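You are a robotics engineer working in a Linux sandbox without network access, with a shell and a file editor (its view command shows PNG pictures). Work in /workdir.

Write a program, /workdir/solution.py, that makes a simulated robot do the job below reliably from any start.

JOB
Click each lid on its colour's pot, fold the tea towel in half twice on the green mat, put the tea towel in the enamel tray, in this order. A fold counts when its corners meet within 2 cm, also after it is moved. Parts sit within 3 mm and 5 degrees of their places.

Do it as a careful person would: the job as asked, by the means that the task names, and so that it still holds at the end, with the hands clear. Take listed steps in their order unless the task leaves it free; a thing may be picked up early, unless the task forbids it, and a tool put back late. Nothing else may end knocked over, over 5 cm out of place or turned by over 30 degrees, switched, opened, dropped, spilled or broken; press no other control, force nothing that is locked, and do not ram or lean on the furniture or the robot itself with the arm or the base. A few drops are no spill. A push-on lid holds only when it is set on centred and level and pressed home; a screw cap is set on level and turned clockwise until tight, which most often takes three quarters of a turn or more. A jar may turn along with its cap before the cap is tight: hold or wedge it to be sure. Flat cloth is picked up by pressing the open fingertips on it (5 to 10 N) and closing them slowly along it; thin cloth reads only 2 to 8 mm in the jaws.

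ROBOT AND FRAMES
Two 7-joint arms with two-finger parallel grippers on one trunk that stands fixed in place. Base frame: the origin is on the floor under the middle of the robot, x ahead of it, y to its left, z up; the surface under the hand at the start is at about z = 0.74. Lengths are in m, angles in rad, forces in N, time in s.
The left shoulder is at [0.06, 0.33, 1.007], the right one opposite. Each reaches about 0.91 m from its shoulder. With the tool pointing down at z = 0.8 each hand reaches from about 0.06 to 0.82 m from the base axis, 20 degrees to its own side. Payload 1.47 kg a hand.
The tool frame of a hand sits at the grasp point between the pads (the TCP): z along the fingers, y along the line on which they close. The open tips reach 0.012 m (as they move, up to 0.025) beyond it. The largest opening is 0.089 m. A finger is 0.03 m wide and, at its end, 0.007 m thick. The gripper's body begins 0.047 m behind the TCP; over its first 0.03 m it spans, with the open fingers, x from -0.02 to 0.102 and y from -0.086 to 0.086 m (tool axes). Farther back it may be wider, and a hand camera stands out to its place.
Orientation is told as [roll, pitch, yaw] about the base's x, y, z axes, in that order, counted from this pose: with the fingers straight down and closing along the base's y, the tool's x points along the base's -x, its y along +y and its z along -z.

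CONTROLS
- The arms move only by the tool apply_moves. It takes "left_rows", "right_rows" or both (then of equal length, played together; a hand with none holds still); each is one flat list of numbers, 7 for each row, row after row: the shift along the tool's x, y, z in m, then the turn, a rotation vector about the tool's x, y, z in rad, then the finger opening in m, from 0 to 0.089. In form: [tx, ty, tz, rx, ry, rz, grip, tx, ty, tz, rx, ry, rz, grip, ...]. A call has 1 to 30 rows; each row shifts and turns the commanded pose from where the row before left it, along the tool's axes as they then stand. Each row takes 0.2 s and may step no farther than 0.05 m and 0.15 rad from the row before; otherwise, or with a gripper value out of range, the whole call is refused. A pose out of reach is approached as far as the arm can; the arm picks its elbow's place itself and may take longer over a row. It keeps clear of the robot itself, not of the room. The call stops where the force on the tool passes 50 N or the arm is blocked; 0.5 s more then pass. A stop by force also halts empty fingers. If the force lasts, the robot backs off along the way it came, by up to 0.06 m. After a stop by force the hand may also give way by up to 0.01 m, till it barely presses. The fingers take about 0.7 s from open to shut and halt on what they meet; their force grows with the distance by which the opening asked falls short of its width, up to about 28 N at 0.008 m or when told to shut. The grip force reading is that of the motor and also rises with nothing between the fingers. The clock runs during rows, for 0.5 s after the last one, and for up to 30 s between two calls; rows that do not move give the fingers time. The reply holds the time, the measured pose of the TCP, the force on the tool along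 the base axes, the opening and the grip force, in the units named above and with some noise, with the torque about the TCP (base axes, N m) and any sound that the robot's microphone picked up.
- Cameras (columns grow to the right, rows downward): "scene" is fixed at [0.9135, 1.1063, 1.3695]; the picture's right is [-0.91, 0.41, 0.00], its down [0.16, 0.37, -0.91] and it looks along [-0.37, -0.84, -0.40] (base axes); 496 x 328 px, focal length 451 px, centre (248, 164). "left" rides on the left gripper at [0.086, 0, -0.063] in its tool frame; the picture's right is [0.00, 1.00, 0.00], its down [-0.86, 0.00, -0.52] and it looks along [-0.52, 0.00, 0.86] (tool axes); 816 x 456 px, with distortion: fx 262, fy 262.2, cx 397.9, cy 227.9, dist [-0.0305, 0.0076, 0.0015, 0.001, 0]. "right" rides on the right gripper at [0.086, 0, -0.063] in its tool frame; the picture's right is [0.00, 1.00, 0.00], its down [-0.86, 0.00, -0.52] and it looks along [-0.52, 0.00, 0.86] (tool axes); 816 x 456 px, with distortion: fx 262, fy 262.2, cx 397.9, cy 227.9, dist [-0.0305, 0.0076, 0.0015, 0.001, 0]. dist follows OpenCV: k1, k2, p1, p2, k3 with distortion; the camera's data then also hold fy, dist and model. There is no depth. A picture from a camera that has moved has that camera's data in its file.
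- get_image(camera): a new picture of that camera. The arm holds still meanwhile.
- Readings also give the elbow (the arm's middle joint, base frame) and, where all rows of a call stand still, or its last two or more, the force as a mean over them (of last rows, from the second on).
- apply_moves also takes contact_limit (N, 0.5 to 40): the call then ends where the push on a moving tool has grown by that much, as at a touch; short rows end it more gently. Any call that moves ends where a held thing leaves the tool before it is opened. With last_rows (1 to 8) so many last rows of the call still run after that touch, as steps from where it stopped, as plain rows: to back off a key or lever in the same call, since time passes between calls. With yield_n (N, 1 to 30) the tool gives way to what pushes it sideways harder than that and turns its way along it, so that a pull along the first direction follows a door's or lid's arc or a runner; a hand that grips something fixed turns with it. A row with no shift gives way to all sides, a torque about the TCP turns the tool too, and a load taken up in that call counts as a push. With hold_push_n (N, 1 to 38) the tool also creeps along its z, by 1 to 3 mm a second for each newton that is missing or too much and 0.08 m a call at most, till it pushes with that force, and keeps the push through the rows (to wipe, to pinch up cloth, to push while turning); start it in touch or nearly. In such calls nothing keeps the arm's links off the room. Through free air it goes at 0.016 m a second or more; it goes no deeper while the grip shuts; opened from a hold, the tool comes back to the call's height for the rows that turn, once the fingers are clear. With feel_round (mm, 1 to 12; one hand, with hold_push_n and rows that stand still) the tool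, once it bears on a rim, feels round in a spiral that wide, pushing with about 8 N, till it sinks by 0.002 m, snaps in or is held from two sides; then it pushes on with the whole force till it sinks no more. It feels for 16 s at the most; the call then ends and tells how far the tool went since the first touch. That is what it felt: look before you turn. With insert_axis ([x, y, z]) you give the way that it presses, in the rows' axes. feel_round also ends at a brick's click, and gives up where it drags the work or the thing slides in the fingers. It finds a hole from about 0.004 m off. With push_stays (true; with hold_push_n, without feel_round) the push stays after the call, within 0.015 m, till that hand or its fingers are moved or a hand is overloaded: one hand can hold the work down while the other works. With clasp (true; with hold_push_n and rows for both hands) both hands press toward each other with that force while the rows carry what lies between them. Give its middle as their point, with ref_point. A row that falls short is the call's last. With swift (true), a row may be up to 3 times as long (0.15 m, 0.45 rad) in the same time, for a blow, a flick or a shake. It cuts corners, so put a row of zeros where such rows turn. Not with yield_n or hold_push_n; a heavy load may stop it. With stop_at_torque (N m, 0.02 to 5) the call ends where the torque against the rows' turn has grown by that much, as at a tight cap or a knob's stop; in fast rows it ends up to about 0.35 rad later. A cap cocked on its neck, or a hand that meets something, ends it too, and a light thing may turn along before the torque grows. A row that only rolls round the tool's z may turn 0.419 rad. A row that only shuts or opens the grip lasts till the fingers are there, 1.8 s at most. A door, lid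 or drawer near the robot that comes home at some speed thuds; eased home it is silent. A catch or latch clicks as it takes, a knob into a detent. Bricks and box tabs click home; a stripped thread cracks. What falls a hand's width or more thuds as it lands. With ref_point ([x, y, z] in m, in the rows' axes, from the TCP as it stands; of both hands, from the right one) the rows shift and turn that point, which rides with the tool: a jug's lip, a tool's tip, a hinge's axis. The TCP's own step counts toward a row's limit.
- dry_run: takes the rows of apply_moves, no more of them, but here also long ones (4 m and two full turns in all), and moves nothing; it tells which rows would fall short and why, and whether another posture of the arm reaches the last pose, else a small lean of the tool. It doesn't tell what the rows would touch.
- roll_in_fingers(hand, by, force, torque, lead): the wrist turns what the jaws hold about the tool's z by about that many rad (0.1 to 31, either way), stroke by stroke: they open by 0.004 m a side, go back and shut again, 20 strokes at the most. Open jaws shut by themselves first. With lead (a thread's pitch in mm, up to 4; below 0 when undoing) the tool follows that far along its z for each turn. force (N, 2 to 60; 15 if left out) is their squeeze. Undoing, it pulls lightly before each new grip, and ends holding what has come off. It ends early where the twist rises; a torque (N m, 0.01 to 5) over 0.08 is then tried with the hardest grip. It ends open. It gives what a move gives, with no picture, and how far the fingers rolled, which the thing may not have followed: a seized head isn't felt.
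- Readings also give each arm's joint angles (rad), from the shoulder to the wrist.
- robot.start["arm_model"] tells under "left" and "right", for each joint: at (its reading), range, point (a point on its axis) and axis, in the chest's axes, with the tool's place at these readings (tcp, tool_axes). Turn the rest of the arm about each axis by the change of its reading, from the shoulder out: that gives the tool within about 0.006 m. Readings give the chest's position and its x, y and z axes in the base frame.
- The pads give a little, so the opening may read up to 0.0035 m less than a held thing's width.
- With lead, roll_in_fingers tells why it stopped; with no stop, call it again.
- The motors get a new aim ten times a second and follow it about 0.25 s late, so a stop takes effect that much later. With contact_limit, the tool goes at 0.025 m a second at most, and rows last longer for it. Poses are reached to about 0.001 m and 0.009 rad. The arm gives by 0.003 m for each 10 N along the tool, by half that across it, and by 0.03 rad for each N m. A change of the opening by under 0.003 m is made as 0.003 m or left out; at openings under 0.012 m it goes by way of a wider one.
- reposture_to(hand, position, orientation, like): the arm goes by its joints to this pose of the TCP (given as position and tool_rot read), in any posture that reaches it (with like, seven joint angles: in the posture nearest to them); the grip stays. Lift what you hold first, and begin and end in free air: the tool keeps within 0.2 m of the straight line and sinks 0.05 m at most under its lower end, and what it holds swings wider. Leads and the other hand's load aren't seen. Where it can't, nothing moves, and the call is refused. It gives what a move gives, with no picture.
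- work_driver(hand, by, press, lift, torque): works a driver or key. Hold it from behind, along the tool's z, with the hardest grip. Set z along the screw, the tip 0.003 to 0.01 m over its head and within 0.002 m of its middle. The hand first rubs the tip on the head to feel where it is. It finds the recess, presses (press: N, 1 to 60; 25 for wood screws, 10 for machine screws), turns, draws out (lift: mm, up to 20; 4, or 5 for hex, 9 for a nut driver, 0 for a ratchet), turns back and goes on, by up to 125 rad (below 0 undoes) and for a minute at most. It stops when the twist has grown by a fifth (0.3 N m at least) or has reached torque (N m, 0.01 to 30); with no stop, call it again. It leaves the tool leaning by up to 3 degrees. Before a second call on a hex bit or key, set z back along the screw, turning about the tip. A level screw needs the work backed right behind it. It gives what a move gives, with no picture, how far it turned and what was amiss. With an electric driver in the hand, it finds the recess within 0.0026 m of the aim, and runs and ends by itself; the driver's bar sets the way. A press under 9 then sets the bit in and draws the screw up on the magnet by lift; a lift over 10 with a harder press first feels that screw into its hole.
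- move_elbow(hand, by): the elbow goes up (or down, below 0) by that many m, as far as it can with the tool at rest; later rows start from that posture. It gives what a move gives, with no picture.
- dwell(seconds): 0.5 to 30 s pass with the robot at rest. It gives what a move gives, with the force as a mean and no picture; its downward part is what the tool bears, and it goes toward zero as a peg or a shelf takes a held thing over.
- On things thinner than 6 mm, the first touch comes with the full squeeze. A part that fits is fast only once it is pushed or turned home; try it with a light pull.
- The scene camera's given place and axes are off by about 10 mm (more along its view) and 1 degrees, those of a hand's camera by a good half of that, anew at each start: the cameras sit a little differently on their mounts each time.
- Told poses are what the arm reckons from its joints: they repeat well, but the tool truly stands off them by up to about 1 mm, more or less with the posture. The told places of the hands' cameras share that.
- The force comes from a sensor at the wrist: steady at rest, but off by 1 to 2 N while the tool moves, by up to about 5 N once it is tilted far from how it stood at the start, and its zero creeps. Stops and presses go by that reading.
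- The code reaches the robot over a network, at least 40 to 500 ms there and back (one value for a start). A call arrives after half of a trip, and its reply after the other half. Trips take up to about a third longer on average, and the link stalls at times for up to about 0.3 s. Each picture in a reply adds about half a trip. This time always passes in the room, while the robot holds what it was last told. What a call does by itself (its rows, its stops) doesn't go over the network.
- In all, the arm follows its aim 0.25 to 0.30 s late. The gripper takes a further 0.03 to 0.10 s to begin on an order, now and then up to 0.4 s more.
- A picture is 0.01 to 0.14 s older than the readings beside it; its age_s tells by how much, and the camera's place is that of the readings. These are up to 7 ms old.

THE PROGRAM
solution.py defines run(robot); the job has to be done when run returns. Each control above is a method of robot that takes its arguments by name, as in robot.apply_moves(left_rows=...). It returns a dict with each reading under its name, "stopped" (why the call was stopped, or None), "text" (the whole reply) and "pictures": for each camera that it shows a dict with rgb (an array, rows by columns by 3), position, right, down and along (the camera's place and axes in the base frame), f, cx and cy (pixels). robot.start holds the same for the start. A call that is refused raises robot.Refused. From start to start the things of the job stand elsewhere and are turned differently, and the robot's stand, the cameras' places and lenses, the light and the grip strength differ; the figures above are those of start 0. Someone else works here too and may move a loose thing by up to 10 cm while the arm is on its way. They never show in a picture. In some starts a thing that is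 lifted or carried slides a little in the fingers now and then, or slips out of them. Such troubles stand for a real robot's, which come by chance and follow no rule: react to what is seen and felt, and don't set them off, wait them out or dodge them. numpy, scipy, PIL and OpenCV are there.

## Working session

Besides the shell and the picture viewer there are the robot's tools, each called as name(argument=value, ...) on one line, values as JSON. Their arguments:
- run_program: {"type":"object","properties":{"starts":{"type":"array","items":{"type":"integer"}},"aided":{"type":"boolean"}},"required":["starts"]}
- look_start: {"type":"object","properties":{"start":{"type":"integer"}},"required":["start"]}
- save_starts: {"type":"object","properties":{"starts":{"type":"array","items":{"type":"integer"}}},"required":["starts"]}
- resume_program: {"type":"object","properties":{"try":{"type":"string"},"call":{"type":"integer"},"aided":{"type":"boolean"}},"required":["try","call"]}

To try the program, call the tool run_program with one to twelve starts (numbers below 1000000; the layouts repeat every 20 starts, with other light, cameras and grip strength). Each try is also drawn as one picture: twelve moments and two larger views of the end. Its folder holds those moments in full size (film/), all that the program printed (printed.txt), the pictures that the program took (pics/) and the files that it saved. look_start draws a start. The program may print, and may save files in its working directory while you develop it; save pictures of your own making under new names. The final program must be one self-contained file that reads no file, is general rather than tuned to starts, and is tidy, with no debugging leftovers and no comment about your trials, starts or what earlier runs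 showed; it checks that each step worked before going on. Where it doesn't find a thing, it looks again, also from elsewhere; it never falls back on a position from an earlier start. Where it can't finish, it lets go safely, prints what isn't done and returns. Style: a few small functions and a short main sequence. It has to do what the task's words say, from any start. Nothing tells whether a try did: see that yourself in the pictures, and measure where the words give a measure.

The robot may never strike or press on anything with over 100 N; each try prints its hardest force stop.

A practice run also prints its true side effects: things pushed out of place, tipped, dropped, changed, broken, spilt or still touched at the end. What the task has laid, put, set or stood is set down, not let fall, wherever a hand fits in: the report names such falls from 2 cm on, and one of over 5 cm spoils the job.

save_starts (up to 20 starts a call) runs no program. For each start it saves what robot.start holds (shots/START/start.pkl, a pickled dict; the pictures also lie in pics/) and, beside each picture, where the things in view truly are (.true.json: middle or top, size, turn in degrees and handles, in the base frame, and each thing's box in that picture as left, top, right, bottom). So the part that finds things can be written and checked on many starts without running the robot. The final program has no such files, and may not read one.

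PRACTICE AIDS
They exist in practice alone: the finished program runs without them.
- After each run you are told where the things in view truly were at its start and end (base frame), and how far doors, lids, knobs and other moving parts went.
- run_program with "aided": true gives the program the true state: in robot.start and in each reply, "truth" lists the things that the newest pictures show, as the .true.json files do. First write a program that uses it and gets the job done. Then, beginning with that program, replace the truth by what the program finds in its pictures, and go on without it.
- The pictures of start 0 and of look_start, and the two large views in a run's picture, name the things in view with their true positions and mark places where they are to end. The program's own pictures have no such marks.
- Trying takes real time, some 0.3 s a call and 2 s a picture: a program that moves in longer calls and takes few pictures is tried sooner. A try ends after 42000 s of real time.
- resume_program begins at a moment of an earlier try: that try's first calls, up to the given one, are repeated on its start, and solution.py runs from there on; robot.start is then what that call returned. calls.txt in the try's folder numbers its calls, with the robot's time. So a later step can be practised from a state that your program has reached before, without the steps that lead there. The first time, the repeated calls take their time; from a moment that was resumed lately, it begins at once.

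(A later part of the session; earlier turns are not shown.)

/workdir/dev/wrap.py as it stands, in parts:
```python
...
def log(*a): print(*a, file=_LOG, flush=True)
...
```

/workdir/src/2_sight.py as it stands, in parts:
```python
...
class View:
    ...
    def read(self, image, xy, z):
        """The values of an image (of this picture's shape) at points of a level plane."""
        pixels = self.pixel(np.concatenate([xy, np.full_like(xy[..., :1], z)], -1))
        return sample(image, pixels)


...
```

run_program(starts=[104,112,117,114,109,111], aided=true)

```text
start 104: the program ran to its end; ended at 273 s after 161 calls; force stops 0; side effects: none; picture: runs/059_start104/film.png
truly, at the start (base frame, m): pot lid middle [0.307, 0.209, 0.757], turned -90.0 degrees; pot lid middle [0.276, 0.415, 0.755], turned 94.0 degrees; pot lid middle [0.308, 0.125, 0.757], turned -91.0 degrees; pot lid middle [0.307, 0.27, 0.757], turned -90.0 degrees; pot lid middle [0.268, 0.331, 0.755], turned 110.0 degrees; tea towel middle [0.384, -0.417, 0.762], its own corners [[0.388, -0.371, 0.741], [0.472, -0.528, 0.745], [0.419, -0.448, 0.804], [0.272, -0.313, 0.741]], 28% lying open; green mat top [0.5, -0.22, 0.74], turned 90.0 degrees; enamel tray top [0.55, 0.27, 0.753], turned -90.0 degrees; finger paint set middle [0.385, 0.27, 0.769], turned -90.0 degrees; finger paint board middle [0.475, 0.27, 0.744], turned -90.0 degrees; enamel tray middle [0.55, 0.27, 0.761], turned -90.0 degrees; drying rack middle [0.58, 0.615, 0.754], turned -90.0 degrees
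truly, at the end (base frame, m): pot lid middle [0.395, 0.382, 0.788], turned -90.0 degrees; pot lid middle [0.394, 0.326, 0.788], turned 94.0 degrees; pot lid middle [0.394, 0.27, 0.788], turned -92.0 degrees; pot lid middle [0.394, 0.214, 0.788], turned -92.0 degrees; pot lid middle [0.394, 0.158, 0.788], turned 113.0 degrees; tea towel middle [0.384, -0.417, 0.762], its own corners [[0.388, -0.371, 0.741], [0.472, -0.528, 0.745], [0.419, -0.448, 0.804], [0.272, -0.313, 0.741]], 28% lying open; green mat top [0.5, -0.22, 0.74], turned 90.0 degrees; enamel tray top [0.55, 0.27, 0.753], turned -90.0 degrees; enamel tray middle [0.55, 0.27, 0.761], turned -90.0 degrees; finger paint board middle [0.475, 0.27, 0.744], turned -90.0 degrees; finger paint set middle [0.394, 0.27, 0.769], turned -90.0 degrees

start 112: the program ran to its end; ended at 238 s after 180 calls; force stops 0; side effects: none; picture: runs/059_start112/film.png
truly, at the start (base frame, m): pot lid middle [0.307, 0.208, 0.757], turned -90.0 degrees; pot lid middle [0.277, 0.426, 0.754], turned -109.0 degrees; pot lid middle [0.31, 0.1, 0.754], turned 62.0 degrees; pot lid middle [0.266, 0.275, 0.754], turned -2.0 degrees; pot lid middle [0.307, 0.332, 0.757], turned -90.0 degrees; tea towel middle [0.362, -0.399, 0.76], its own corners [[0.372, -0.369, 0.741], [0.442, -0.532, 0.749], [0.39, -0.446, 0.797], [0.258, -0.3, 0.741]], 26% lying open; green mat top [0.5, -0.22, 0.74], turned 90.0 degrees; enamel tray top [0.55, 0.27, 0.753], turned -90.0 degrees; enamel tray middle [0.55, 0.27, 0.761], turned -90.0 degrees; finger paint board middle [0.475, 0.27, 0.744], turned -90.0 degrees; finger paint set middle [0.385, 0.27, 0.769], turned -90.0 degrees; drying rack middle [0.58, 0.615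, 0.754], turned -90.0 degrees
truly, at the end (base frame, m): pot lid middle [0.386, 0.382, 0.789], turned -91.0 degrees; pot lid middle [0.386, 0.326, 0.788], turned -114.0 degrees; pot lid middle [0.386, 0.27, 0.788], turned 64.0 degrees; pot lid middle [0.385, 0.214, 0.788], turned 1.0 degrees; pot lid middle [0.385, 0.158, 0.788], turned -93.0 degrees; tea towel middle [0.362, -0.399, 0.76], its own corners [[0.372, -0.369, 0.741], [0.442, -0.532, 0.749], [0.39, -0.446, 0.797], [0.258, -0.3, 0.741]], 26% lying open; green mat top [0.5, -0.22, 0.74], turned 90.0 degrees; enamel tray top [0.55, 0.27, 0.753], turned -90.0 degrees; enamel tray middle [0.55, 0.27, 0.761], turned -90.0 degrees; finger paint board middle [0.475, 0.27, 0.744], turned -90.0 degrees; finger paint set middle [0.386, 0.27, 0.769], turned -90.0 degrees

start 117: the program ran to its end; ended at 292 s after 168 calls; force stops 0; side effects: none; picture: runs/059_start117/film.png
truly, at the start (base frame, m): pot lid middle [0.257, 0.208, 0.757], turned -90.0 degrees; pot lid middle [0.261, 0.44, 0.754], turned -105.0 degrees; pot lid middle [0.247, 0.117, 0.757], turned 129.0 degrees; pot lid middle [0.257, 0.27, 0.757], turned -90.0 degrees; pot lid middle [0.257, 0.332, 0.757], turned -90.0 degrees; tea towel middle [0.331, -0.399, 0.759], its own corners [[0.323, -0.362, 0.741], [0.451, -0.472, 0.743], [0.372, -0.424, 0.793], [0.21, -0.346, 0.741]], 25% lying open; green mat top [0.45, -0.22, 0.74], turned 90.0 degrees; enamel tray top [0.5, 0.27, 0.753], turned -90.0 degrees; finger paint set middle [0.335, 0.27, 0.769], turned -90.0 degrees; finger paint board middle [0.425, 0.27, 0.744], turned -90.0 degrees; enamel tray middle [0.5, 0.27, 0.761], turned -90.0 degrees
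truly, at the end (base frame, m): pot lid middle [0.351, 0.367, 0.788], turned -92.0 degrees; pot lid middle [0.35, 0.311, 0.788], turned -106.0 degrees; pot lid middle [0.349, 0.255, 0.788], turned 127.0 degrees; pot lid middle [0.348, 0.199, 0.788], turned -92.0 degrees; pot lid middle [0.347, 0.143, 0.788], turned -92.0 degrees; tea towel middle [0.331, -0.399, 0.759], its own corners [[0.323, -0.362, 0.741], [0.451, -0.472, 0.743], [0.372, -0.424, 0.793], [0.21, -0.346, 0.741]], 25% lying open; green mat top [0.45, -0.22, 0.74], turned 90.0 degrees; enamel tray top [0.5, 0.27, 0.753], turned -90.0 degrees; enamel tray middle [0.5, 0.27, 0.761], turned -90.0 degrees; finger paint board middle [0.425, 0.27, 0.744], turned -90.0 degrees; finger paint set middle [0.349, 0.255, 0.769], turned -91.0 degrees

start 114: the program ran to its end; ended at 211 s after 123 calls; force stops 0; side effects: none; picture: runs/059_start114/film.png
truly, at the start (base frame, m): pot lid middle [0.557, 0.258, 0.757], turned -90.0 degrees; pot lid middle [0.554, 0.477, 0.757], turned 95.0 degrees; pot lid middle [0.557, 0.197, 0.757], turned -90.0 degrees; pot lid middle [0.557, 0.32, 0.757], turned -90.0 degrees; pot lid middle [0.557, 0.382, 0.757], turned -90.0 degrees; tea towel middle [0.632, -0.327, 0.759], its own corners [[0.641, -0.279, 0.741], [0.734, -0.42, 0.744], [0.678, -0.372, 0.801], [0.514, -0.228, 0.741]], 30% lying open; green mat top [0.75, -0.17, 0.74], turned 90.0 degrees; enamel tray top [0.8, 0.32, 0.753], turned -90.0 degrees; finger paint set middle [0.635, 0.32, 0.769], turned -90.0 degrees
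truly, at the end (base frame, m): pot lid middle [0.649, 0.433, 0.788], turned -90.0 degrees; pot lid middle [0.65, 0.377, 0.788], turned 94.0 degrees; pot lid middle [0.651, 0.321, 0.789], turned -90.0 degrees; pot lid middle [0.651, 0.265, 0.788], turned -89.0 degrees; pot lid middle [0.652, 0.209, 0.789], turned -90.0 degrees; tea towel middle [0.632, -0.327, 0.759], its own corners [[0.641, -0.279, 0.741], [0.734, -0.42, 0.744], [0.678, -0.372, 0.801], [0.514, -0.228, 0.741]], 30% lying open; green mat top [0.75, -0.17, 0.74], turned 90.0 degrees; enamel tray top [0.8, 0.32, 0.753], turned -90.0 degrees; finger paint set middle [0.651, 0.321, 0.769], turned -89.0 degrees; finger paint board middle [0.725, 0.32, 0.744], turned -90.0 degrees; enamel tray middle [0.8, 0.32, 0.761], turned -90.0 degrees

start 109: the program ran to its end; ended at 245 s after 178 calls; force stops 0; side effects: none; picture: runs/059_start109/film.png
truly, at the start (base frame, m): pot lid middle [0.407, 0.109, 0.757], turned -90.0 degrees; pot lid middle [0.407, 0.293, 0.757], turned -90.0 degrees; pot lid middle [0.382, 0.009, 0.754], turned -22.0 degrees; pot lid middle [0.407, 0.17, 0.757], turned -90.0 degrees; pot lid middle [0.407, 0.232, 0.757], turned -90.0 degrees; tea towel middle [0.476, -0.511, 0.762], its own corners [[0.499, -0.46, 0.741], [0.525, -0.644, 0.743], [0.503, -0.571, 0.791], [0.409, -0.383, 0.741]], 27% lying open; green mat top [0.6, -0.32, 0.74], turned 90.0 degrees; enamel tray top [0.65, 0.17, 0.753], turned -90.0 degrees; finger paint set middle [0.485, 0.17, 0.769], turned -90.0 degrees; finger paint board middle [0.575, 0.17, 0.744], turned -90.0 degrees; enamel tray middle [0.65, 0.17, 0.761], turned -90.0 degrees
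truly, at the end (base frame, m): pot lid middle [0.486, 0.279, 0.788], turned -87.0 degrees; pot lid middle [0.486, 0.223, 0.788], turned -29.0 degrees; pot lid middle [0.486, 0.167, 0.788], turned -25.0 degrees; pot lid middle [0.486, 0.111, 0.788], turned -84.0 degrees; pot lid middle [0.487, 0.055, 0.788], turned -88.0 degrees; tea towel middle [0.476, -0.511, 0.762], its own corners [[0.499, -0.46, 0.741], [0.525, -0.644, 0.743], [0.503, -0.571, 0.791], [0.409, -0.383, 0.741]], 27% lying open; green mat top [0.6, -0.32, 0.74], turned 90.0 degrees; enamel tray top [0.65, 0.17, 0.753], turned -90.0 degrees; enamel tray middle [0.65, 0.17, 0.761], turned -90.0 degrees; finger paint board middle [0.575, 0.17, 0.744], turned -90.0 degrees; finger paint set middle [0.486, 0.167, 0.769], turned -90.0 degrees

start 111: the program ran to its end; ended at 328 s after 249 calls; force stops 0; side effects: none; picture: runs/059_start111/film.png
truly, at the start (base frame, m): pot lid middle [0.357, 0.308, 0.757], turned -90.0 degrees; pot lid middle [0.315, 0.496, 0.754], turned -57.0 degrees; pot lid middle [0.318, 0.23, 0.755], turned -134.0 degrees; pot lid middle [0.357, 0.37, 0.757], turned -90.0 degrees; pot lid middle [0.357, 0.432, 0.757], turned -90.0 degrees; tea towel middle [0.414, -0.301, 0.761], its own corners [[0.448, -0.252, 0.741], [0.478, -0.428, 0.743], [0.387, -0.431, 0.749], [0.339, -0.18, 0.741]], 31% lying open; green mat top [0.55, -0.12, 0.74], turned 90.0 degrees; enamel tray top [0.6, 0.37, 0.753], turned -90.0 degrees; finger paint set middle [0.435, 0.37, 0.769], turned -90.0 degrees; finger paint board middle [0.525, 0.37, 0.744], turned -90.0 degrees; enamel tray middle [0.6, 0.37, 0.761], turned -90.0 degrees; drying rack middle [0.63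, 0.715, 0.754], turned -90.0 degrees
truly, at the end (base frame, m): pot lid middle [0.44, 0.485, 0.788], turned -92.0 degrees; pot lid middle [0.438, 0.429, 0.788], turned -84.0 degrees; pot lid middle [0.437, 0.373, 0.788], turned -139.0 degrees; pot lid middle [0.435, 0.317, 0.788], turned -101.0 degrees; pot lid middle [0.433, 0.261, 0.788], turned -23.0 degrees; tea towel middle [0.414, -0.301, 0.761], its own corners [[0.448, -0.252, 0.741], [0.478, -0.428, 0.743], [0.387, -0.431, 0.749], [0.339, -0.18, 0.741]], 31% lying open; green mat top [0.55, -0.12, 0.74], turned 90.0 degrees; enamel tray top [0.6, 0.37, 0.753], turned -90.0 degrees; enamel tray middle [0.6, 0.37, 0.761], turned -90.0 degrees; finger paint board middle [0.525, 0.37, 0.744], turned -90.0 degrees; finger paint set middle [0.437, 0.373, 0.769], turned -92.0 degrees
```

```bash
cd /workdir; for s in 104 114; do echo == $s; grep -vE "^> (fit_round|roomy|look_for|calib)|^< (look_for|calib|roomy|set_lid)" runs/059_start$s/log.txt | sed -n '14,90p' | cut -c1-230 | sed 's/stopped in row \([0-9]*\).*as much as was asked.*got/TOUCH \1/'; done
```

```text
== 104
  #11 shot007_left [0.308, 0.125, 0.757] t0 [0.307, 0.209, 0.757] t0 [0.307, 0.27, 0.757] t0 [0.385, 0.27, 0.769] t0 [0.268, 0.331, 0.755] t22 [0.276, 0.415, 0.755] t20
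  #12 shot008_right [0.308, 0.125, 0.757] t0 [0.307, 0.209, 0.757] t0 [0.307, 0.27, 0.757] t0 [0.385, 0.27, 0.769] t0 [0.268, 0.331, 0.755] t22 [0.276, 0.415, 0.755] t20
cast {'left': array([ 0.04418957, -0.02077516]), 'right': array([ 0.03837431, -0.0154662 ])}
mat [-3.000e-04 -1.800e-03 -7.500e-03 -9.300e-03 -3.600e-03 -3.900e-03
  1.900e-03 -4.000e-04  1.000e-03 -6.500e-03 -1.700e-03  6.700e-03
  4.998e-01 -2.198e-01]
  #13 t=14.4 real 6 l [0.3478, 0.3214, 1.0049] [0.0, 0.45, -1.57] F[-0.2, 0.0, 0.1] gap 0.0888 0.1   
  #14 shot009_left [0.308, 0.125, 0.757] t0 [0.307, 0.209, 0.757] t0 [0.307, 0.27, 0.757] t0 [0.385, 0.27, 0.769] t0 [0.268, 0.331, 0.755] t22 [0.276, 0.415, 0.755] t20
  #15 t=17.1 real 6 l [0.3514, 0.1708, 1.0066] [-0.0, 0.44, -1.57] F[-0.1, -0.1, 0.0] gap 0.0888 0.1   
  #16 shot010_left [0.308, 0.125, 0.757] t0 [0.307, 0.209, 0.757] t0 [0.307, 0.27, 0.757] t0 [0.385, 0.27, 0.769] t0 [0.268, 0.331, 0.755] t22 [0.276, 0.415, 0.755] t20
> true_up {red: [0.3878, 0.1582], green: [0.3898, 0.2142], pink: [0.3898, 0.2702], white: [0.3898, 0.3262], black: [0.3918, 0.3822]}
> look_closely pink, (0.0175, 0.0260, 0.7760), [0.3898, 0.2702], 1.5708
  #17 t=21.6 real 10 l [0.3896, 0.3366, 0.8651] [-0.0, 0.25, 1.57] F[-0.1, -0.5, -0.1] gap 0.0888 0.1   
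  #18 shot011_left [0.308, 0.125, 0.757] t0 [0.307, 0.209, 0.757] t0 [0.307, 0.27, 0.757] t0 [0.385, 0.27, 0.769] t0 [0.268, 0.331, 0.755] t22 [0.276, 0.415, 0.755] t20
< fit_round ([0.3858, 0.2713, 0.7777, 0.0, 0.0], 1.0000)
< look_closely [0.3858, 0.2713]
> look_closely pink, (0.0175, 0.0260, 0.7760), [0.3898, 0.2702], 4.7124
  #19 t=24.8 real 9 l [0.3898, 0.2022, 0.8634] [-0.0, 0.25, -1.57] F[0.5, 0.3, -0.1] gap 0.0888 0.1   
  #20 shot012_left [0.308, 0.125, 0.757] t0 [0.307, 0.209, 0.757] t0 [0.307, 0.27, 0.757] t0 [0.385, 0.27, 0.769] t0 [0.268, 0.331, 0.755] t22 [0.276, 0.415, 0.755] t20
< fit_round ([0.3881, 0.2708, 0.7787, 0.0, 0.0], 1.0000)
< look_closely [0.3881, 0.2708]
  #21 shot013_left [0.308, 0.125, 0.757] t0 [0.307, 0.209, 0.757] t0 [0.307, 0.27, 0.757] t0 [0.385, 0.27, 0.769] t0 [0.268, 0.331, 0.755] t22 [0.276, 0.415, 0.755] t20
< true_up None
mount [-0.0014 -0.002  -0.0076 -0.0093 -0.0036 -0.0039]
> look_closely green, (0.0175, 0.0260, 0.7760), [0.3898, 0.2142]
  #22 t=26.9 real 4 l [0.3901, 0.1465, 0.8635] [0.0, 0.25, -1.57] F[0.1, -0.3, -0.2] gap 0.0888 0.0   
  #23 shot014_left [0.308, 0.125, 0.757] t0 [0.307, 0.209, 0.757] t0 [0.307, 0.27, 0.757] t0 [0.385, 0.27, 0.769] t0 [0.268, 0.331, 0.755] t22 [0.276, 0.415, 0.755] t20
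< fit_round ([0.3868, 0.2148, 0.7776, 0.0, 0.0], 0.9375)
< look_closely [0.3868, 0.2148]
> look_closely green, (0.0210, 0.0160, 0.7570), [0.3058, 0.2682]
  #24 t=28.5 real 4 l [0.3062, 0.2004, 0.8448] [0.0, 0.24, -1.57] F[-0.5, 0.0, -0.7] gap 0.0888 0.1   
  #25 shot015_left [0.308, 0.125, 0.757] t0 [0.307, 0.209, 0.757] t0 [0.307, 0.27, 0.757] t0 [0.385, 0.27, 0.769] t0 [0.268, 0.331, 0.755] t22 [0.276, 0.415, 0.755] t20
< fit_round ([0.3089, 0.2703, 0.7582, 0.0, 0.0], 1.0000)
< look_closely [0.3089, 0.2703]
> pick_lid green, [0.3089, 0.2703], 4.7124
  #26 t=30.4 real 5 l [0.3078, 0.2706, 0.7979] [-0.01, 0.0, -1.57] F[0.1, -0.2, -0.2] gap 0.0559 0.0   
  #27 t=33.5 real 14 l [0.309, 0.2701, 0.7711] [0.0, 0.0, -1.57] F[0.3, 0.2, 0.9] gap 0.0559 0.0 {'contact_limit': 3} stopped in row 11 (left hand): the force on the tool changed by as much as was asked; the commanded pose now lie
  #28 t=34.4 real 6 l [0.3088, 0.2702, 0.7735] [0.0, 0.0, -1.57] F[-0.1, 0.2, -0.3] gap 0.0559 0.1   
  #29 t=36.0 real 5 l [0.3089, 0.2702, 0.7736] [0.0, 0.0, -1.56] F[0.3, -0.1, 0.1] gap 0.0425 27.9   
  #30 t=37.3 real 5 l [0.3081, 0.2702, 0.8099] [0.0, 0.0, -1.57] F[0.5, -0.5, 0.1] gap 0.0425 27.8   
  #31 shot016_left [0.308, 0.125, 0.757] t0 [0.307, 0.209, 0.757] t0 [0.308, 0.27, 0.793] t0 [0.385, 0.27, 0.769] t0 [0.267, 0.331, 0.755] t21 [0.276, 0.415, 0.755] t20
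< fit_round ([0.3097, 0.271, 0.7933, 0.0188, -0.0035], 0.6458)
< pick_lid -0.0001
  #32 t=39.5 real 7 l [0.3874, 0.2153, 0.8276] [-0.0, -0.0, -1.58] F[-0.5, -0.7, -0.1] gap 0.0425 27.3   
> seat_lid [0.3867, 0.2147]
  #33 t=40.5 real 3 l [0.3866, 0.2147, 0.8192] [-0.0, -0.0, -1.58] F[0.2, -0.5, 0.0] gap 0.0425 28.0   
  #34 t=42.1 real 6 l [0.3872, 0.2146, 0.8128] [0.0, 0.0, -1.58] F[-0.7, 0.0, 1.0] gap 0.0425 27.5 {'contact_limit': 4} stopped in row 4 (left hand): the force on the tool changed by as much as was asked; the commanded pose now li
  #35 t=44.7 real 12 l [0.3866, 0.215, 0.8059] [0.0, 0.01, -1.58] F[0.1, -0.1, 0.4] gap 0.0425 27.8 {'hold_push_n': 10, 'feel_round': 4} stopped in row 3 (left hand): it sank and bears again, or is held from two sides; the command
< seat_lid True
  #36 t=45.8 real 3 l [0.3867, 0.215, 0.8058] [0.0, 0.01, -1.58] F[0.0, 0.0, 0.0] gap 0.0555 0.0   
  #37 t=47.0 real 3 l [0.3862, 0.2148, 0.8363] [-0.0, -0.0, -1.58] F[0.0, -0.1, -0.5] gap 0.0555 0.1   
> press_lid [0.3868, 0.2148], 0
  #38 t=48.3 real 3 l [0.3863, 0.2148, 0.8363] [-0.0, -0.0, -1.58] F[-0.1, -0.2, -0.1] gap 0.0204 0.0   
  #39 t=49.3 real 2 l [0.387, 0.2148, 0.8267] [-0.0, -0.0, -1.58] F[0.4, -0.2, 0.1] gap 0.0204 0.0   
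  #40 t=52.1 real 12 l [0.3897, 0.2139, 0.821] [0.0, 0.0, -1.58] F[-3.6, 2.1, 20.0] gap 0.0204 1.2 {'hold_push_n': 20}  heard: snap 
< press_lid True
> look_closely black, (0.0175, 0.0260, 0.7760), [0.3918, 0.3822]
  #41 t=53.3 real 4 l [0.3904, 0.316, 0.8549] [-0.01, 0.24, -1.58] F[0.2, 0.3, -0.1] gap 0.0200 0.0   
  #42 shot017_left [0.308, 0.125, 0.757] t0 [0.307, 0.208, 0.757] t0 [0.387, 0.214, 0.788] t0 [0.387, 0.27, 0.769] t0 [0.267, 0.331, 0.755] t21 [0.276, 0.415, 0.755] t20
< fit_round ([0.3878, 0.3828, 0.7794, 0.0, 0.0], 0.8958)
< look_closely [0.3878, 0.3828]
> look_closely black, (0.0210, 0.0160, 0.7570), [0.3078, 0.2062]
  #43 t=55.8 real 6 l [0.3073, 0.1387, 0.8428] [0.0, 0.26, -1.57] F[-0.4, -0.2, 0.1] gap 0.0200 0.0   
  #44 shot018_left [0.308, 0.125, 0.757] t0 [0.307, 0.208, 0.757] t0 [0.387, 0.214, 0.788] t0 [0.387, 0.27, 0.769] t0 [0.267, 0.331, 0.755] t21 [0.276, 0.415, 0.755] t20
< fit_round ([0.3086, 0.2088, 0.7586, 0.0, 0.0], 0.9167)
< look_closely [0.3086, 0.2088]
> pick_lid black, [0.3086, 0.2088], 4.7124
  #45 t=58.4 real 6 l [0.3084, 0.2082, 0.7971] [-0.0, -0.0, -1.57] F[-0.3, -0.2, -0.6] gap 0.0559 0.1   
  #46 t=61.5 real 12 l [0.3091, 0.2084, 0.771] [-0.0, -0.0, -1.57] F[-0.9, 0.1, 1.1] gap 0.0559 0.1 {'contact_limit': 3} stopped in row 11 (left hand): the force on the tool changed by as much as was asked; the commanded pose now 
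  #47 t=62.4 real 6 l [0.3077, 0.2083, 0.7738] [0.0, 0.01, -1.57] F[0.1, -0.9, -0.1] gap 0.0559 0.2   
  #48 t=64.0 real 6 l [0.308, 0.2084, 0.7739] [0.0, 0.01, -1.57] F[0.1, -0.8, 0.0] gap 0.0425 27.9   
  #49 t=65.1 real 6 l [0.3085, 0.2089, 0.8092] [-0.0, -0.0, -1.57] F[-0.5, -0.3, -0.5] gap 0.0425 27.8   
  #50 shot019_left [0.308, 0.125, 0.757] t0 [0.308, 0.209, 0.792] t0 [0.387, 0.214, 0.788] t0 [0.387, 0.27, 0.769] t0 [0.267, 0.331, 0.755] t21 [0.276, 0.415, 0.755] t20
< fit_round ([0.3101, 0.2089, 0.7924, -0.0052, 0.0008], 0.5625)
< pick_lid -0.0004
  #51 t=68.2 real 13 l [0.3873, 0.3833, 0.828] [0.0, 0.0, -1.58] F[-0.5, -0.4, -0.6] gap 0.0425 28.0   
> seat_lid [0.3878, 0.3824]
== 114
  #11 shot007_left [0.557, 0.197, 0.757] t0 [0.557, 0.258, 0.757] t0 [0.557, 0.32, 0.757] t0 [0.635, 0.32, 0.769] t0 [0.557, 0.382, 0.757] t0 [0.554, 0.477, 0.757] t0
  #12 shot008_right [0.557, 0.197, 0.757] t0 [0.557, 0.258, 0.757] t0 [0.557, 0.32, 0.757] t0 [0.635, 0.32, 0.769] t0 [0.557, 0.382, 0.757] t0 [0.554, 0.477, 0.757] t0
cast {'left': array([ 0.0288526 , -0.02123238]), 'right': array([-0.00447559,  0.01516237])}
mat [-0.0022  0.0016  0.004  -0.008  -0.0063 -0.0033 -0.0037 -0.001   0.006
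 -0.0082  0.0041 -0.003   0.7498 -0.1696]
  #13 t=15.8 real 6 l [0.5988, 0.3722, 1.0054] [0.0, 0.45, -1.56] F[0.3, 0.2, -0.2] gap 0.0888 0.1   
  #14 shot009_left [0.557, 0.197, 0.757] t0 [0.557, 0.258, 0.757] t0 [0.557, 0.32, 0.757] t0 [0.635, 0.32, 0.769] t0 [0.557, 0.382, 0.757] t0 [0.554, 0.477, 0.757] t0
  #15 t=18.6 real 6 l [0.5993, 0.2212, 1.0068] [-0.0, 0.45, -1.58] F[0.2, 0.6, 0.0] gap 0.0888 0.0   
  #16 shot010_left [0.557, 0.197, 0.757] t0 [0.557, 0.258, 0.757] t0 [0.557, 0.32, 0.757] t0 [0.635, 0.32, 0.769] t0 [0.557, 0.382, 0.757] t0 [0.554, 0.477, 0.757] t0
> true_up {red: [0.6398, 0.2084], green: [0.6398, 0.2644], pink: [0.6398, 0.3204], white: [0.6398, 0.3764], black: [0.6398, 0.4324]}
> look_closely pink, (0.0175, 0.0260, 0.7760), [0.6398, 0.3204], 1.5708
  #17 t=22.3 real 9 l [0.6414, 0.388, 0.8654] [-0.0, 0.25, 1.57] F[0.2, 0.1, 0.6] gap 0.0888 0.0   
  #18 shot011_left [0.557, 0.197, 0.757] t0 [0.557, 0.258, 0.757] t0 [0.557, 0.32, 0.757] t0 [0.635, 0.32, 0.769] t0 [0.557, 0.382, 0.757] t0 [0.554, 0.477, 0.757] t0
< fit_round ([0.6348, 0.32, 0.7753, 0.0, 0.0], 1.0000)
< look_closely [0.6348, 0.32]
> look_closely pink, (0.0175, 0.0260, 0.7760), [0.6398, 0.3204], 4.7124
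  #19 t=25.8 real 9 l [0.6397, 0.2523, 0.8615] [0.0, 0.25, -1.56] F[-0.1, 0.3, 0.3] gap 0.0888 0.1   
  #20 shot012_left [0.557, 0.197, 0.757] t0 [0.557, 0.258, 0.757] t0 [0.557, 0.32, 0.757] t0 [0.635, 0.32, 0.769] t0 [0.557, 0.382, 0.757] t0 [0.554, 0.477, 0.757] t0
< fit_round ([0.6373, 0.3201, 0.7766, 0.0, 0.0], 1.0000)
< look_closely [0.6373, 0.3201]
  #21 shot013_left [0.557, 0.197, 0.757] t0 [0.557, 0.258, 0.757] t0 [0.557, 0.32, 0.757] t0 [0.635, 0.32, 0.769] t0 [0.557, 0.382, 0.757] t0 [0.554, 0.477, 0.757] t0
< true_up None
mount [-0.0034  0.0016  0.004  -0.008  -0.0063 -0.0033]
> look_closely green, (0.0175, 0.0260, 0.7760), [0.6398, 0.2644]
  #22 t=28.9 real 7 l [0.6386, 0.1945, 0.863] [-0.0, 0.25, -1.58] F[-0.5, 0.3, 0.3] gap 0.0888 0.0   
  #23 shot014_left [0.557, 0.197, 0.757] t0 [0.557, 0.258, 0.757] t0 [0.557, 0.32, 0.757] t0 [0.635, 0.32, 0.769] t0 [0.557, 0.382, 0.757] t0 [0.554, 0.477, 0.757] t0
< fit_round ([0.6359, 0.2638, 0.7772, 0.0, 0.0], 0.8125)
< look_closely [0.6359, 0.2638]
> look_closely green, (0.0210, 0.0160, 0.7570), [0.5558, 0.3184]
  #24 t=30.6 real 4 l [0.5563, 0.2494, 0.8451] [0.0, 0.24, -1.57] F[0.1, 0.5, 0.3] gap 0.0888 0.0   
  #25 shot015_left [0.557, 0.197, 0.757] t0 [0.557, 0.258, 0.757] t0 [0.557, 0.32, 0.757] t0 [0.635, 0.32, 0.769] t0 [0.557, 0.382, 0.757] t0 [0.554, 0.477, 0.757] t0
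< fit_round ([0.558, 0.3194, 0.7559, 0.0, 0.0], 1.0000)
< look_closely [0.558, 0.3194]
> pick_lid green, [0.558, 0.3194], 4.7124
  #26 t=33.4 real 7 l [0.5573, 0.3243, 0.7977] [-0.0, 0.01, -1.57] F[0.0, 0.6, 0.2] gap 0.0559 0.1   
  #27 t=36.5 real 13 l [0.5584, 0.3202, 0.7711] [-0.0, 0.01, -1.57] F[0.2, 0.8, 0.5] gap 0.0559 0.0 {'contact_limit': 3} stopped in row 12 (left hand): the force on the tool changed by as much as was asked; the commanded pose now 
  #28 t=37.4 real 9 l [0.5574, 0.3195, 0.7739] [0.0, -0.0, -1.57] F[0.0, 0.5, 0.4] gap 0.0559 0.2   
  #29 t=38.8 real 5 l [0.5578, 0.3195, 0.7742] [0.0, -0.0, -1.57] F[0.0, 0.4, 0.1] gap 0.0423 27.8   
  #30 t=40.8 real 8 l [0.5582, 0.3195, 0.8095] [-0.0, 0.0, -1.57] F[0.3, 0.5, 0.1] gap 0.0423 28.3   
  #31 shot016_left [0.557, 0.197, 0.757] t0 [0.557, 0.258, 0.757] t0 [0.558, 0.32, 0.792] t1 [0.635, 0.32, 0.769] t0 [0.557, 0.382, 0.757] t0 [0.554, 0.477, 0.757] t0
< fit_round ([0.5594, 0.319, 0.7904, 0.0324, 0.0073], 0.6875)
< pick_lid 0.0001
  #32 t=43.1 real 7 l [0.6363, 0.2631, 0.8272] [0.0, 0.0, -1.57] F[0.1, 0.4, 0.3] gap 0.0423 28.1   
> seat_lid [0.6359, 0.2638]
  #33 t=44.1 real 4 l [0.6357, 0.264, 0.8188] [0.0, -0.0, -1.57] F[0.5, 0.5, 0.0] gap 0.0423 28.2   
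  #34 t=46.1 real 7 l [0.636, 0.2635, 0.8069] [-0.0, 0.0, -1.57] F[0.1, 0.8, 0.4] gap 0.0423 27.9 {'contact_limit': 4} stopped in row 6 (left hand): the force on the tool changed by as much as was asked; the commanded pose now lie
< seat_lid True
  #35 t=47.3 real 4 l [0.6359, 0.2635, 0.8068] [-0.0, 0.0, -1.57] F[0.0, 0.9, -0.1] gap 0.0557 0.0   
  #36 t=48.5 real 3 l [0.635, 0.2639, 0.8362] [0.0, -0.0, -1.57] F[-0.1, 0.1, 0.0] gap 0.0557 0.1   
> press_lid [0.6359, 0.2638], 0
  #37 t=49.9 real 4 l [0.6351, 0.2638, 0.8363] [0.0, -0.0, -1.57] F[0.1, 0.3, 0.0] gap 0.0205 0.1   
  #38 t=50.9 real 2 l [0.6362, 0.2638, 0.8272] [0.0, 0.0, -1.57] F[-0.1, 0.3, 0.4] gap 0.0205 0.0   
  #39 t=53.9 real 15 l [0.6403, 0.2639, 0.8212] [0.01, 0.0, -1.57] F[-2.1, 0.4, 18.9] gap 0.0212 1.3 {'hold_push_n': 20}  heard: snap 
< press_lid True
> look_closely black, (0.0175, 0.0260, 0.7760), [0.6398, 0.4324]
  #40 t=55.0 real 5 l [0.6356, 0.3634, 0.8507] [-0.01, 0.24, -1.57] F[0.3, -0.4, 0.2] gap 0.0196 0.0   
  #41 shot017_left [0.557, 0.197, 0.757] t0 [0.557, 0.258, 0.757] t0 [0.639, 0.264, 0.788] t0 [0.638, 0.32, 0.769] t0 [0.557, 0.382, 0.757] t0 [0.554, 0.477, 0.757] t0
< fit_round ([0.6374, 0.4307, 0.7765, 0.0, 0.0], 0.7083)
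< look_closely [0.6374, 0.4307]
> look_closely black, (0.0210, 0.0160, 0.7570), [0.5578, 0.2584]
  #42 t=57.7 real 6 l [0.5585, 0.1938, 0.8446] [0.0, 0.25, -1.57] F[0.3, 0.6, 0.2] gap 0.0196 0.0   
  #43 shot018_left [0.557, 0.197, 0.757] t0 [0.557, 0.258, 0.757] t0 [0.639, 0.264, 0.788] t0 [0.638, 0.32, 0.769] t0 [0.557, 0.382, 0.757] t0 [0.554, 0.477, 0.757] t0
< fit_round ([0.5578, 0.2578, 0.7569, 0.0, 0.0], 0.8958)
< look_closely [0.5578, 0.2578]
> pick_lid black, [0.5578, 0.2578], 4.7124
  #44 t=59.6 real 4 l [0.5582, 0.259, 0.7975] [0.0, 0.0, -1.57] F[-0.3, 0.8, 0.2] gap 0.0557 0.1   
  #45 t=62.7 real 14 l [0.5581, 0.2574, 0.7712] [-0.0, 0.0, -1.57] F[-0.2, 0.7, 0.8] gap 0.0557 0.1 {'contact_limit': 3} stopped in row 12 (left hand): the force on the tool changed by as much as was asked; the commanded pose now 
  #46 t=64.4 real 11 l [0.5569, 0.2558, 0.7727] [-0.0, 0.0, -1.57] F[-0.1, 0.6, 0.4] gap 0.0557 0.1   
  #47 t=66.0 real 7 l [0.5569, 0.2559, 0.7732] [0.0, 0.0, -1.57] F[0.2, 0.5, 2.2] gap 0.0423 28.7   
  #48 t=67.2 real 7 l [0.5571, 0.2578, 0.809] [-0.0, 0.0, -1.57] F[-0.2, 0.6, -0.1] gap 0.0423 28.1   
  #49 shot019_left [0.557, 0.197, 0.757] t0 [0.558, 0.261, 0.794] t0 [0.639, 0.264, 0.788] t0 [0.638, 0.32, 0.769] t0 [0.557, 0.382, 0.757] t0 [0.554, 0.477, 0.757] t0
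< fit_round ([0.5586, 0.2587, 0.7909, -0.0055, 0.0002], 0.5417)
< pick_lid -0.0019
  #50 t=70.3 real 12 l [0.639, 0.4287, 0.8285] [0.0, -0.0, -1.57] F[0.2, 0.1, 0.1] gap 0.0423 27.6   
> seat_lid [0.6374, 0.4288]
  #51 t=71.3 real 4 l [0.6373, 0.4288, 0.8194] [0.0, -0.0, -1.57] F[0.0, 0.4, 0.2] gap 0.0423 28.1   
  #52 t=73.1 real 8 l [0.6367, 0.4294, 0.8115] [0.0, -0.0, -1.57] F[0.6, 0.0, -0.1] gap 0.0423 27.9 {'contact_limit': 4} stopped in row 5 (left hand): the force on the tool changed by as much as was asked; the commanded pose now l
```

```bash
cd /workdir; cat > dev/lidsum.py <<'E'
import sys,re
for d in sys.argv[1:]:
    print('==',d); L=open(d+'/log.txt').read().split('\n'); o=''
    for i,l in enumerate(L):
        if l.startswith('> look_closely') and '0.0175' in l: print(o); o=l.split()[2]
        if l.startswith('< look_closely None'): o+=' LOOKFAIL '+L[i-1][-8:]
        if l.startswith('> pick_lid'): o+=' yaw'+l.split()[-1][:4]
        if l.startswith('< pick_lid'):
            m=re.findall(r'[-\d.]+',L[i-1][11:]); g=re.findall(r'gap (\S+)',L[i-3])
            o+=' pick=%s (tilt %s %s q%s gap %s)'%(l.split()[2][:7],*([m[3],m[4],m[5][:4]] if 'fit_round' in L[i-1] else '---'),g)
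        m=re.search(r't=(\S+) .*?l \[([^\]]*)\] \[.*?F\[([^\]]*)\].*(\{.*\})',l)
        if m: o+=' |%s z%s'%(m[4].replace("'",'').replace('contact_limit: ','c').replace('hold_push_n: ','h').replace('feel_round: ','f'),m[2].split(', ')[2])+(' F'+m[3].replace(' ','') if 'hold' in m[4] else '')
        if 'heard' in l: o+=' '+l.split('heard:')[1].strip().upper()
        if l.startswith('< seat_lid') or l.startswith('< press_lid'): o+=' '+l[2:7]+l.split()[2][0]
        if l.startswith('> set_lid_down'): o+=' DOWN'
        if l.startswith('> look_for_set'): o+=' LOOK'
        if 'left the tool' in l: o+=' LOST'
        if l.startswith(('TRAY','UNF')): o+='\n'+l
    print(o)
E
python3 dev/lidsum.py runs/059*
```

```text
== runs/059_start104
 LOOK
pink,
pink,
green, yaw4.71 |{c3} z0.7711 pick=-0.0001 (tilt 0.0188 -0.0035 q0.64 gap []) |{c4} z0.8128 |{h10, f4} z0.8059 F0.1,-0.1,0.4 seat_T |{h20} z0.821 F-3.6,2.1,20.0 SNAP pressT
black, yaw4.71 |{c3} z0.771 pick=-0.0004 (tilt -0.0052 0.0008 q0.56 gap []) |{c4} z0.8118 |{h10, f4} z0.8059 F0.5,-1.0,9.1 seat_T |{h20} z0.8211 F-3.3,-1.2,21.0 SNAP pressT
red, yaw4.71 |{c3} z0.7711 pick=None (tilt 0.0182 -0.4076 q0.70 gap []) DOWN |{c6} z0.7824 LOOK
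red, yaw4.71 |{c3} z0.7711 pick=0.0001 (tilt 0.0157 -0.0056 q0.75 gap []) |{c4} z0.8131 |{h10, f4} z0.8061 F2.4,-2.5,6.8 seat_T |{h20} z0.8221 F-4.9,3.2,19.6 |{h38} z0.821 F-7.9,6.7,38.8 SNAP pressT
pink, LOST yaw4.71 |{c3} z0.7709 pick=0.0006 (tilt -0.0051 0.0019 q0.62 gap []) |{c4} z0.8132 |{h10, f4} z0.8061 F0.3,-0.2,-0.1 seat_T |{h20} z0.8211 F-3.3,2.7,19.9 SNAP pressT
white, yaw4.71 |{c3} z0.7708 pick=None (tilt -0.1416 -0.3256 q0.72 gap []) DOWN |{c6} z0.7816 LOOK
white, yaw4.71 |{c3} z0.7708 pick=0.0006 (tilt -0.0201 0.0115 q0.60 gap []) |{c4} z0.8127 |{h10, f4} z0.8056 F0.9,-1.3,7.0 seat_T |{h20} z0.8209 F-1.6,-1.8,17.2 SNAP pressT LOOK
TRAY (array([0.55120696, 0.2697684 ]), array([0.00482134, 0.99998838]))
== runs/059_start109
 LOOK
pink,
pink,
green, yaw4.71 |{c3} z0.7711 pick=0.0011 (tilt 0.0281 -0.0008 q0.70 gap []) |{c4} z0.8127 |{h10, f4} z0.8055 F-2.2,4.3,9.7 seat_T |{h20} z0.8221 F-2.8,2.1,19.5 |{h38} z0.8203 F-7.3,5.4,39.9 SNAP pressT
black, LOST LOOKFAIL  0.4792) LOOK
red, yaw4.71 |{c3} z0.7709 pick=0.0001 (tilt 0.02 0.0005 q0.91 gap []) |{c4} z0.8062 seat_T |{h20} z0.8218 F-2.6,2.7,18.6 LOST |{h38} z0.8208 F-6.8,6.0,36.1 SNAP pressT
black, LOST LOOKFAIL  0.0000) LOOK
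black, yaw4.71 |{c3} z0.771 pick=0.0007 (tilt 0.007 0.0021 q0.54 gap []) |{c4} z0.8057 seat_T |{h20} z0.8215 F-5.1,2.3,21.7 SNAP pressT
white, LOST yaw4.71 |{c3} z0.7713 pick=None (tilt -0.0849 -0.4026 q0.16 gap []) LOOK
white, yaw3.71 |{c3} z0.7708 pick=-0.0005 (tilt -0.0111 -0.0142 q0.41 gap []) |{c4} z0.8057 seat_T |{h20} z0.8214 F-2.9,1.2,19.7 SNAP pressT
pink, LOST yaw4.71 |{c3} z0.771 pick=None (tilt 0.2171 -0.1789 q0.60 gap []) DOWN |{c6} z0.7733 LOOK
pink, yaw4.71 |{c3} z0.7621 pick=0.0001 (tilt 0.003 0.0108 q0.66 gap []) |{c4} z0.8057 seat_T |{h20} z0.8214 F-7.1,3.0,19.8 SNAP pressT LOOK
TRAY (array([0.6474471 , 0.16747539]), array([1.84100028e-04, 9.99999983e-01]))
== runs/059_start111
 LOOK
pink,
pink,
green, yaw4.71 |{c3} z0.7706 pick=0.0004 (tilt 0.0079 0.005 q0.72 gap []) |{c4} z0.8042 seat_T |{h20} z0.8207 F-3.7,1.1,20.1 SNAP pressT
black, yaw4.71 |{c3} z0.7707 pick=0.0001 (tilt -0.0127 -0.0092 q0.60 gap []) |{c4} z0.8056 seat_T |{h20} z0.8207 F-2.8,-0.8,21.4 SNAP pressT
red, yaw4.71 |{c3} z0.7711 pick=None (tilt 0.0 0.0 q0.00 gap []) LOOK
red, yaw3.51 |{c3} z0.771 pick=0.0003 (tilt -0.001 0.0288 q0.93 gap []) |{c4} z0.8132 |{h10, f4} z0.8055 F-0.2,0.8,1.4 seat_T |{h20} z0.8212 F-3.5,0.9,21.2 SNAP pressT
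white, yaw4.71 |{c3} z0.7708 pick=None (tilt -0.013 -0.2893 q0.68 gap []) DOWN |{c6} z0.7826 LOOK
white, yaw3.51 |{c3} z0.7709 pick=None (tilt -0.151 0.1019 q0.18 gap []) DOWN |{c6} z0.7735 LOOK
white, yaw3.51 |{c3} z0.771 pick=None (tilt -0.0068 -0.085 q0.22 gap []) DOWN |{c6} z0.7733 LOOK
white, yaw3.71 |{c3} z0.7708 pick=None (tilt -0.0572 -0.002 q0.31 gap []) DOWN |{c6} z0.7733 LOOK
white, yaw3.51 |{c3} z0.7708 pick=None (tilt -0.0138 -0.0818 q0.22 gap []) DOWN |{c6} z0.7733 LOOK
white, yaw3.71 |{c3} z0.7707 pick=-0.0005 (tilt -0.0539 -0.0451 q0.39 gap []) |{c4} z0.8128 |{h10, f4} z0.8056 F-0.3,0.3,1.0 seat_T |{h20} z0.8212 F-4.8,-1.7,22.4 SNAP pressT
pink, LOST LOOKFAIL  0.4583) LOOK
pink, yaw4.71 |{c3} z0.7708 pick=None (tilt -0.0061 -0.308 q0.72 gap []) DOWN |{c6} z0.7825 LOOK
pink, yaw4.71 |{c3} z0.7709 pick=0.0006 (tilt 0.0059 0.0087 q0.66 gap []) |{c4} z0.8062 seat_T |{h20} z0.8207 F-3.1,-0.9,18.8 SNAP pressT LOOK
TRAY (array([0.59840818, 0.36962669]), array([-0.00324854,  0.99999472]))
== runs/059_start112
 LOOK
pink,
pink,
black, yaw4.71 |{c3} z0.7707 pick=-0.0003 (tilt -0.0122 0.01 q0.47 gap []) |{c4} z0.8056 seat_T |{h20} z0.822 F-6.1,-1.3,19.8 SNAP |{h38} z0.8221 F-8.2,-2.7,38.3 pressT
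red, LOST LOOKFAIL  0.5417) LOOK
red, yaw4.71 |{c3} z0.7711 pick=0.0003 (tilt 0.0105 0.0011 q0.79 gap []) |{c4} z0.8058 seat_T |{h20} z0.8208 F-3.6,3.4,21.5 SNAP pressT
green, yaw4.71 |{c3} z0.7707 pick=None (tilt 0.0324 -0.2948 q0.75 gap []) DOWN |{c6} z0.7825 LOOK
green, yaw4.71 |{c3} z0.7707 pick=-0.0000 (tilt 0.0091 -0.0047 q0.89 gap []) |{c4} z0.8056 seat_T |{h20} z0.8209 F-0.6,1.6,15.8 SNAP pressT
pink, yaw4.71 |{c3} z0.7709 pick=None (tilt 0.3296 0.0019 q0.58 gap []) DOWN |{c6} z0.7727 LOOK
white, yaw4.71 |{c3} z0.7709 pick=None (tilt -0.1628 -0.2409 q0.66 gap []) DOWN |{c6} z0.7818 LOOK
white, yaw4.71 |{c3} z0.7709 pick=-0.0000 (tilt 0.01 0.002 q0.66 gap []) |{c4} z0.8056 seat_T |{h20} z0.8209 F-2.9,-0.1,20.7 SNAP pressT
pink, yaw4.71 |{c3} z0.7622 pick=-0.0015 (tilt -0.0009 -0.006 q0.68 gap []) |{c4} z0.8059 seat_T |{h20} z0.821 F-3.5,1.7,20.4 SNAP pressT LOOK
TRAY (array([0.54896188, 0.26864337]), array([0.0033992 , 0.99999422]))
== runs/059_start114
 LOOK
pink,
pink,
green, yaw4.71 |{c3} z0.7711 pick=0.0001 (tilt 0.0324 0.0073 q0.68 gap []) |{c4} z0.8069 seat_T |{h20} z0.8212 F-2.1,0.4,18.9 SNAP pressT
black, yaw4.71 |{c3} z0.7712 pick=-0.0019 (tilt -0.0055 0.0002 q0.54 gap []) |{c4} z0.8115 |{h10, f4} z0.8055 F0.2,0.7,8.0 seat_T |{h20} z0.8214 F-3.3,-1.1,19.2 SNAP pressT
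red, yaw4.71 |{c3} z0.7713 pick=0.0005 (tilt 0.0222 0.0041 q0.83 gap []) |{c4} z0.8121 |{h10, f4} z0.8058 F-2.9,5.2,9.8 seat_T |{h20} z0.8225 F-4.3,1.4,19.1 SNAP pressT
pink, yaw4.71 |{c3} z0.7711 pick=-0.0002 (tilt -0.0029 0.0177 q0.66 gap []) |{c4} z0.806 seat_T |{h20} z0.8222 F-3.3,1.9,18.9 SNAP pressT
white, yaw4.71 |{c3} z0.7714 pick=-0.0000 (tilt -0.0147 -0.0016 q0.62 gap []) |{c4} z0.8058 seat_T |{h20} z0.8213 F-3.4,0.4,18.5 SNAP pressT LOOK
TRAY None
== runs/059_start117
 LOOK
pink,
pink,
green, yaw4.71 |{c3} z0.7712 pick=-0.0003 (tilt 0.0309 0.0068 q0.70 gap []) |{c4} z0.8127 |{h10, f4} z0.8052 F0.0,-0.7,0.9 seat_T |{h20} z0.8213 F-3.1,3.6,20.8 SNAP pressT
black, LOST yaw4.71 |{c3} z0.7711 pick=0.0003 (tilt 0.0022 0.0006 q0.50 gap []) |{c4} z0.8132 |{h10, f4} z0.805 F-0.2,-0.2,0.2 seat_T |{h20} z0.8204 F-3.4,-1.3,21.4 SNAP pressT
red, yaw4.71 |{c3} z0.7933 pick=None (tilt - - q- gap []) LOOK
red, yaw4.71 |{c3} z0.7968 pick=None (tilt - - q- gap []) LOOK
red, yaw4.71 |{c3} z0.7709 pick=-0.0008 (tilt 0.0049 0.0074 q0.77 gap []) |{c4} z0.8123 |{h10, f4} z0.805 F-0.4,0.2,0.4 seat_T |{h20} z0.8211 F-6.5,3.6,22.8 SNAP pressT
pink, LOST yaw4.71 |{c3} z0.7707 pick=-0.0000 (tilt -0.0023 0.0024 q0.60 gap []) |{c4} z0.8127 |{h10, f4} z0.8056 F-0.2,0.1,0.2 seat_T |{h20} z0.8203 F-4.6,2.2,21.8 SNAP pressT
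white, yaw4.71 |{c3} z0.7708 pick=0.0006 (tilt 0.0194 -0.0447 q0.52 gap []) |{c4} z0.8198 |{h10, f4} z0.8153 F-1.0,2.5,6.9 seat_F DOWN |{c6} z0.7753 LOOK
white, yaw4.71 |{c3} z0.771 pick=0.0007 (tilt 0.0084 -0.0018 q0.47 gap []) |{c4} z0.8137 |{h10, f4} z0.806 F-0.1,0.1,1.0 seat_T |{h20} z0.8208 F-4.2,0.2,22.4 SNAP pressT LOOK
TRAY (array([0.50220735, 0.26912616]), array([5.60776675e-04, 9.99999843e-01]))
```

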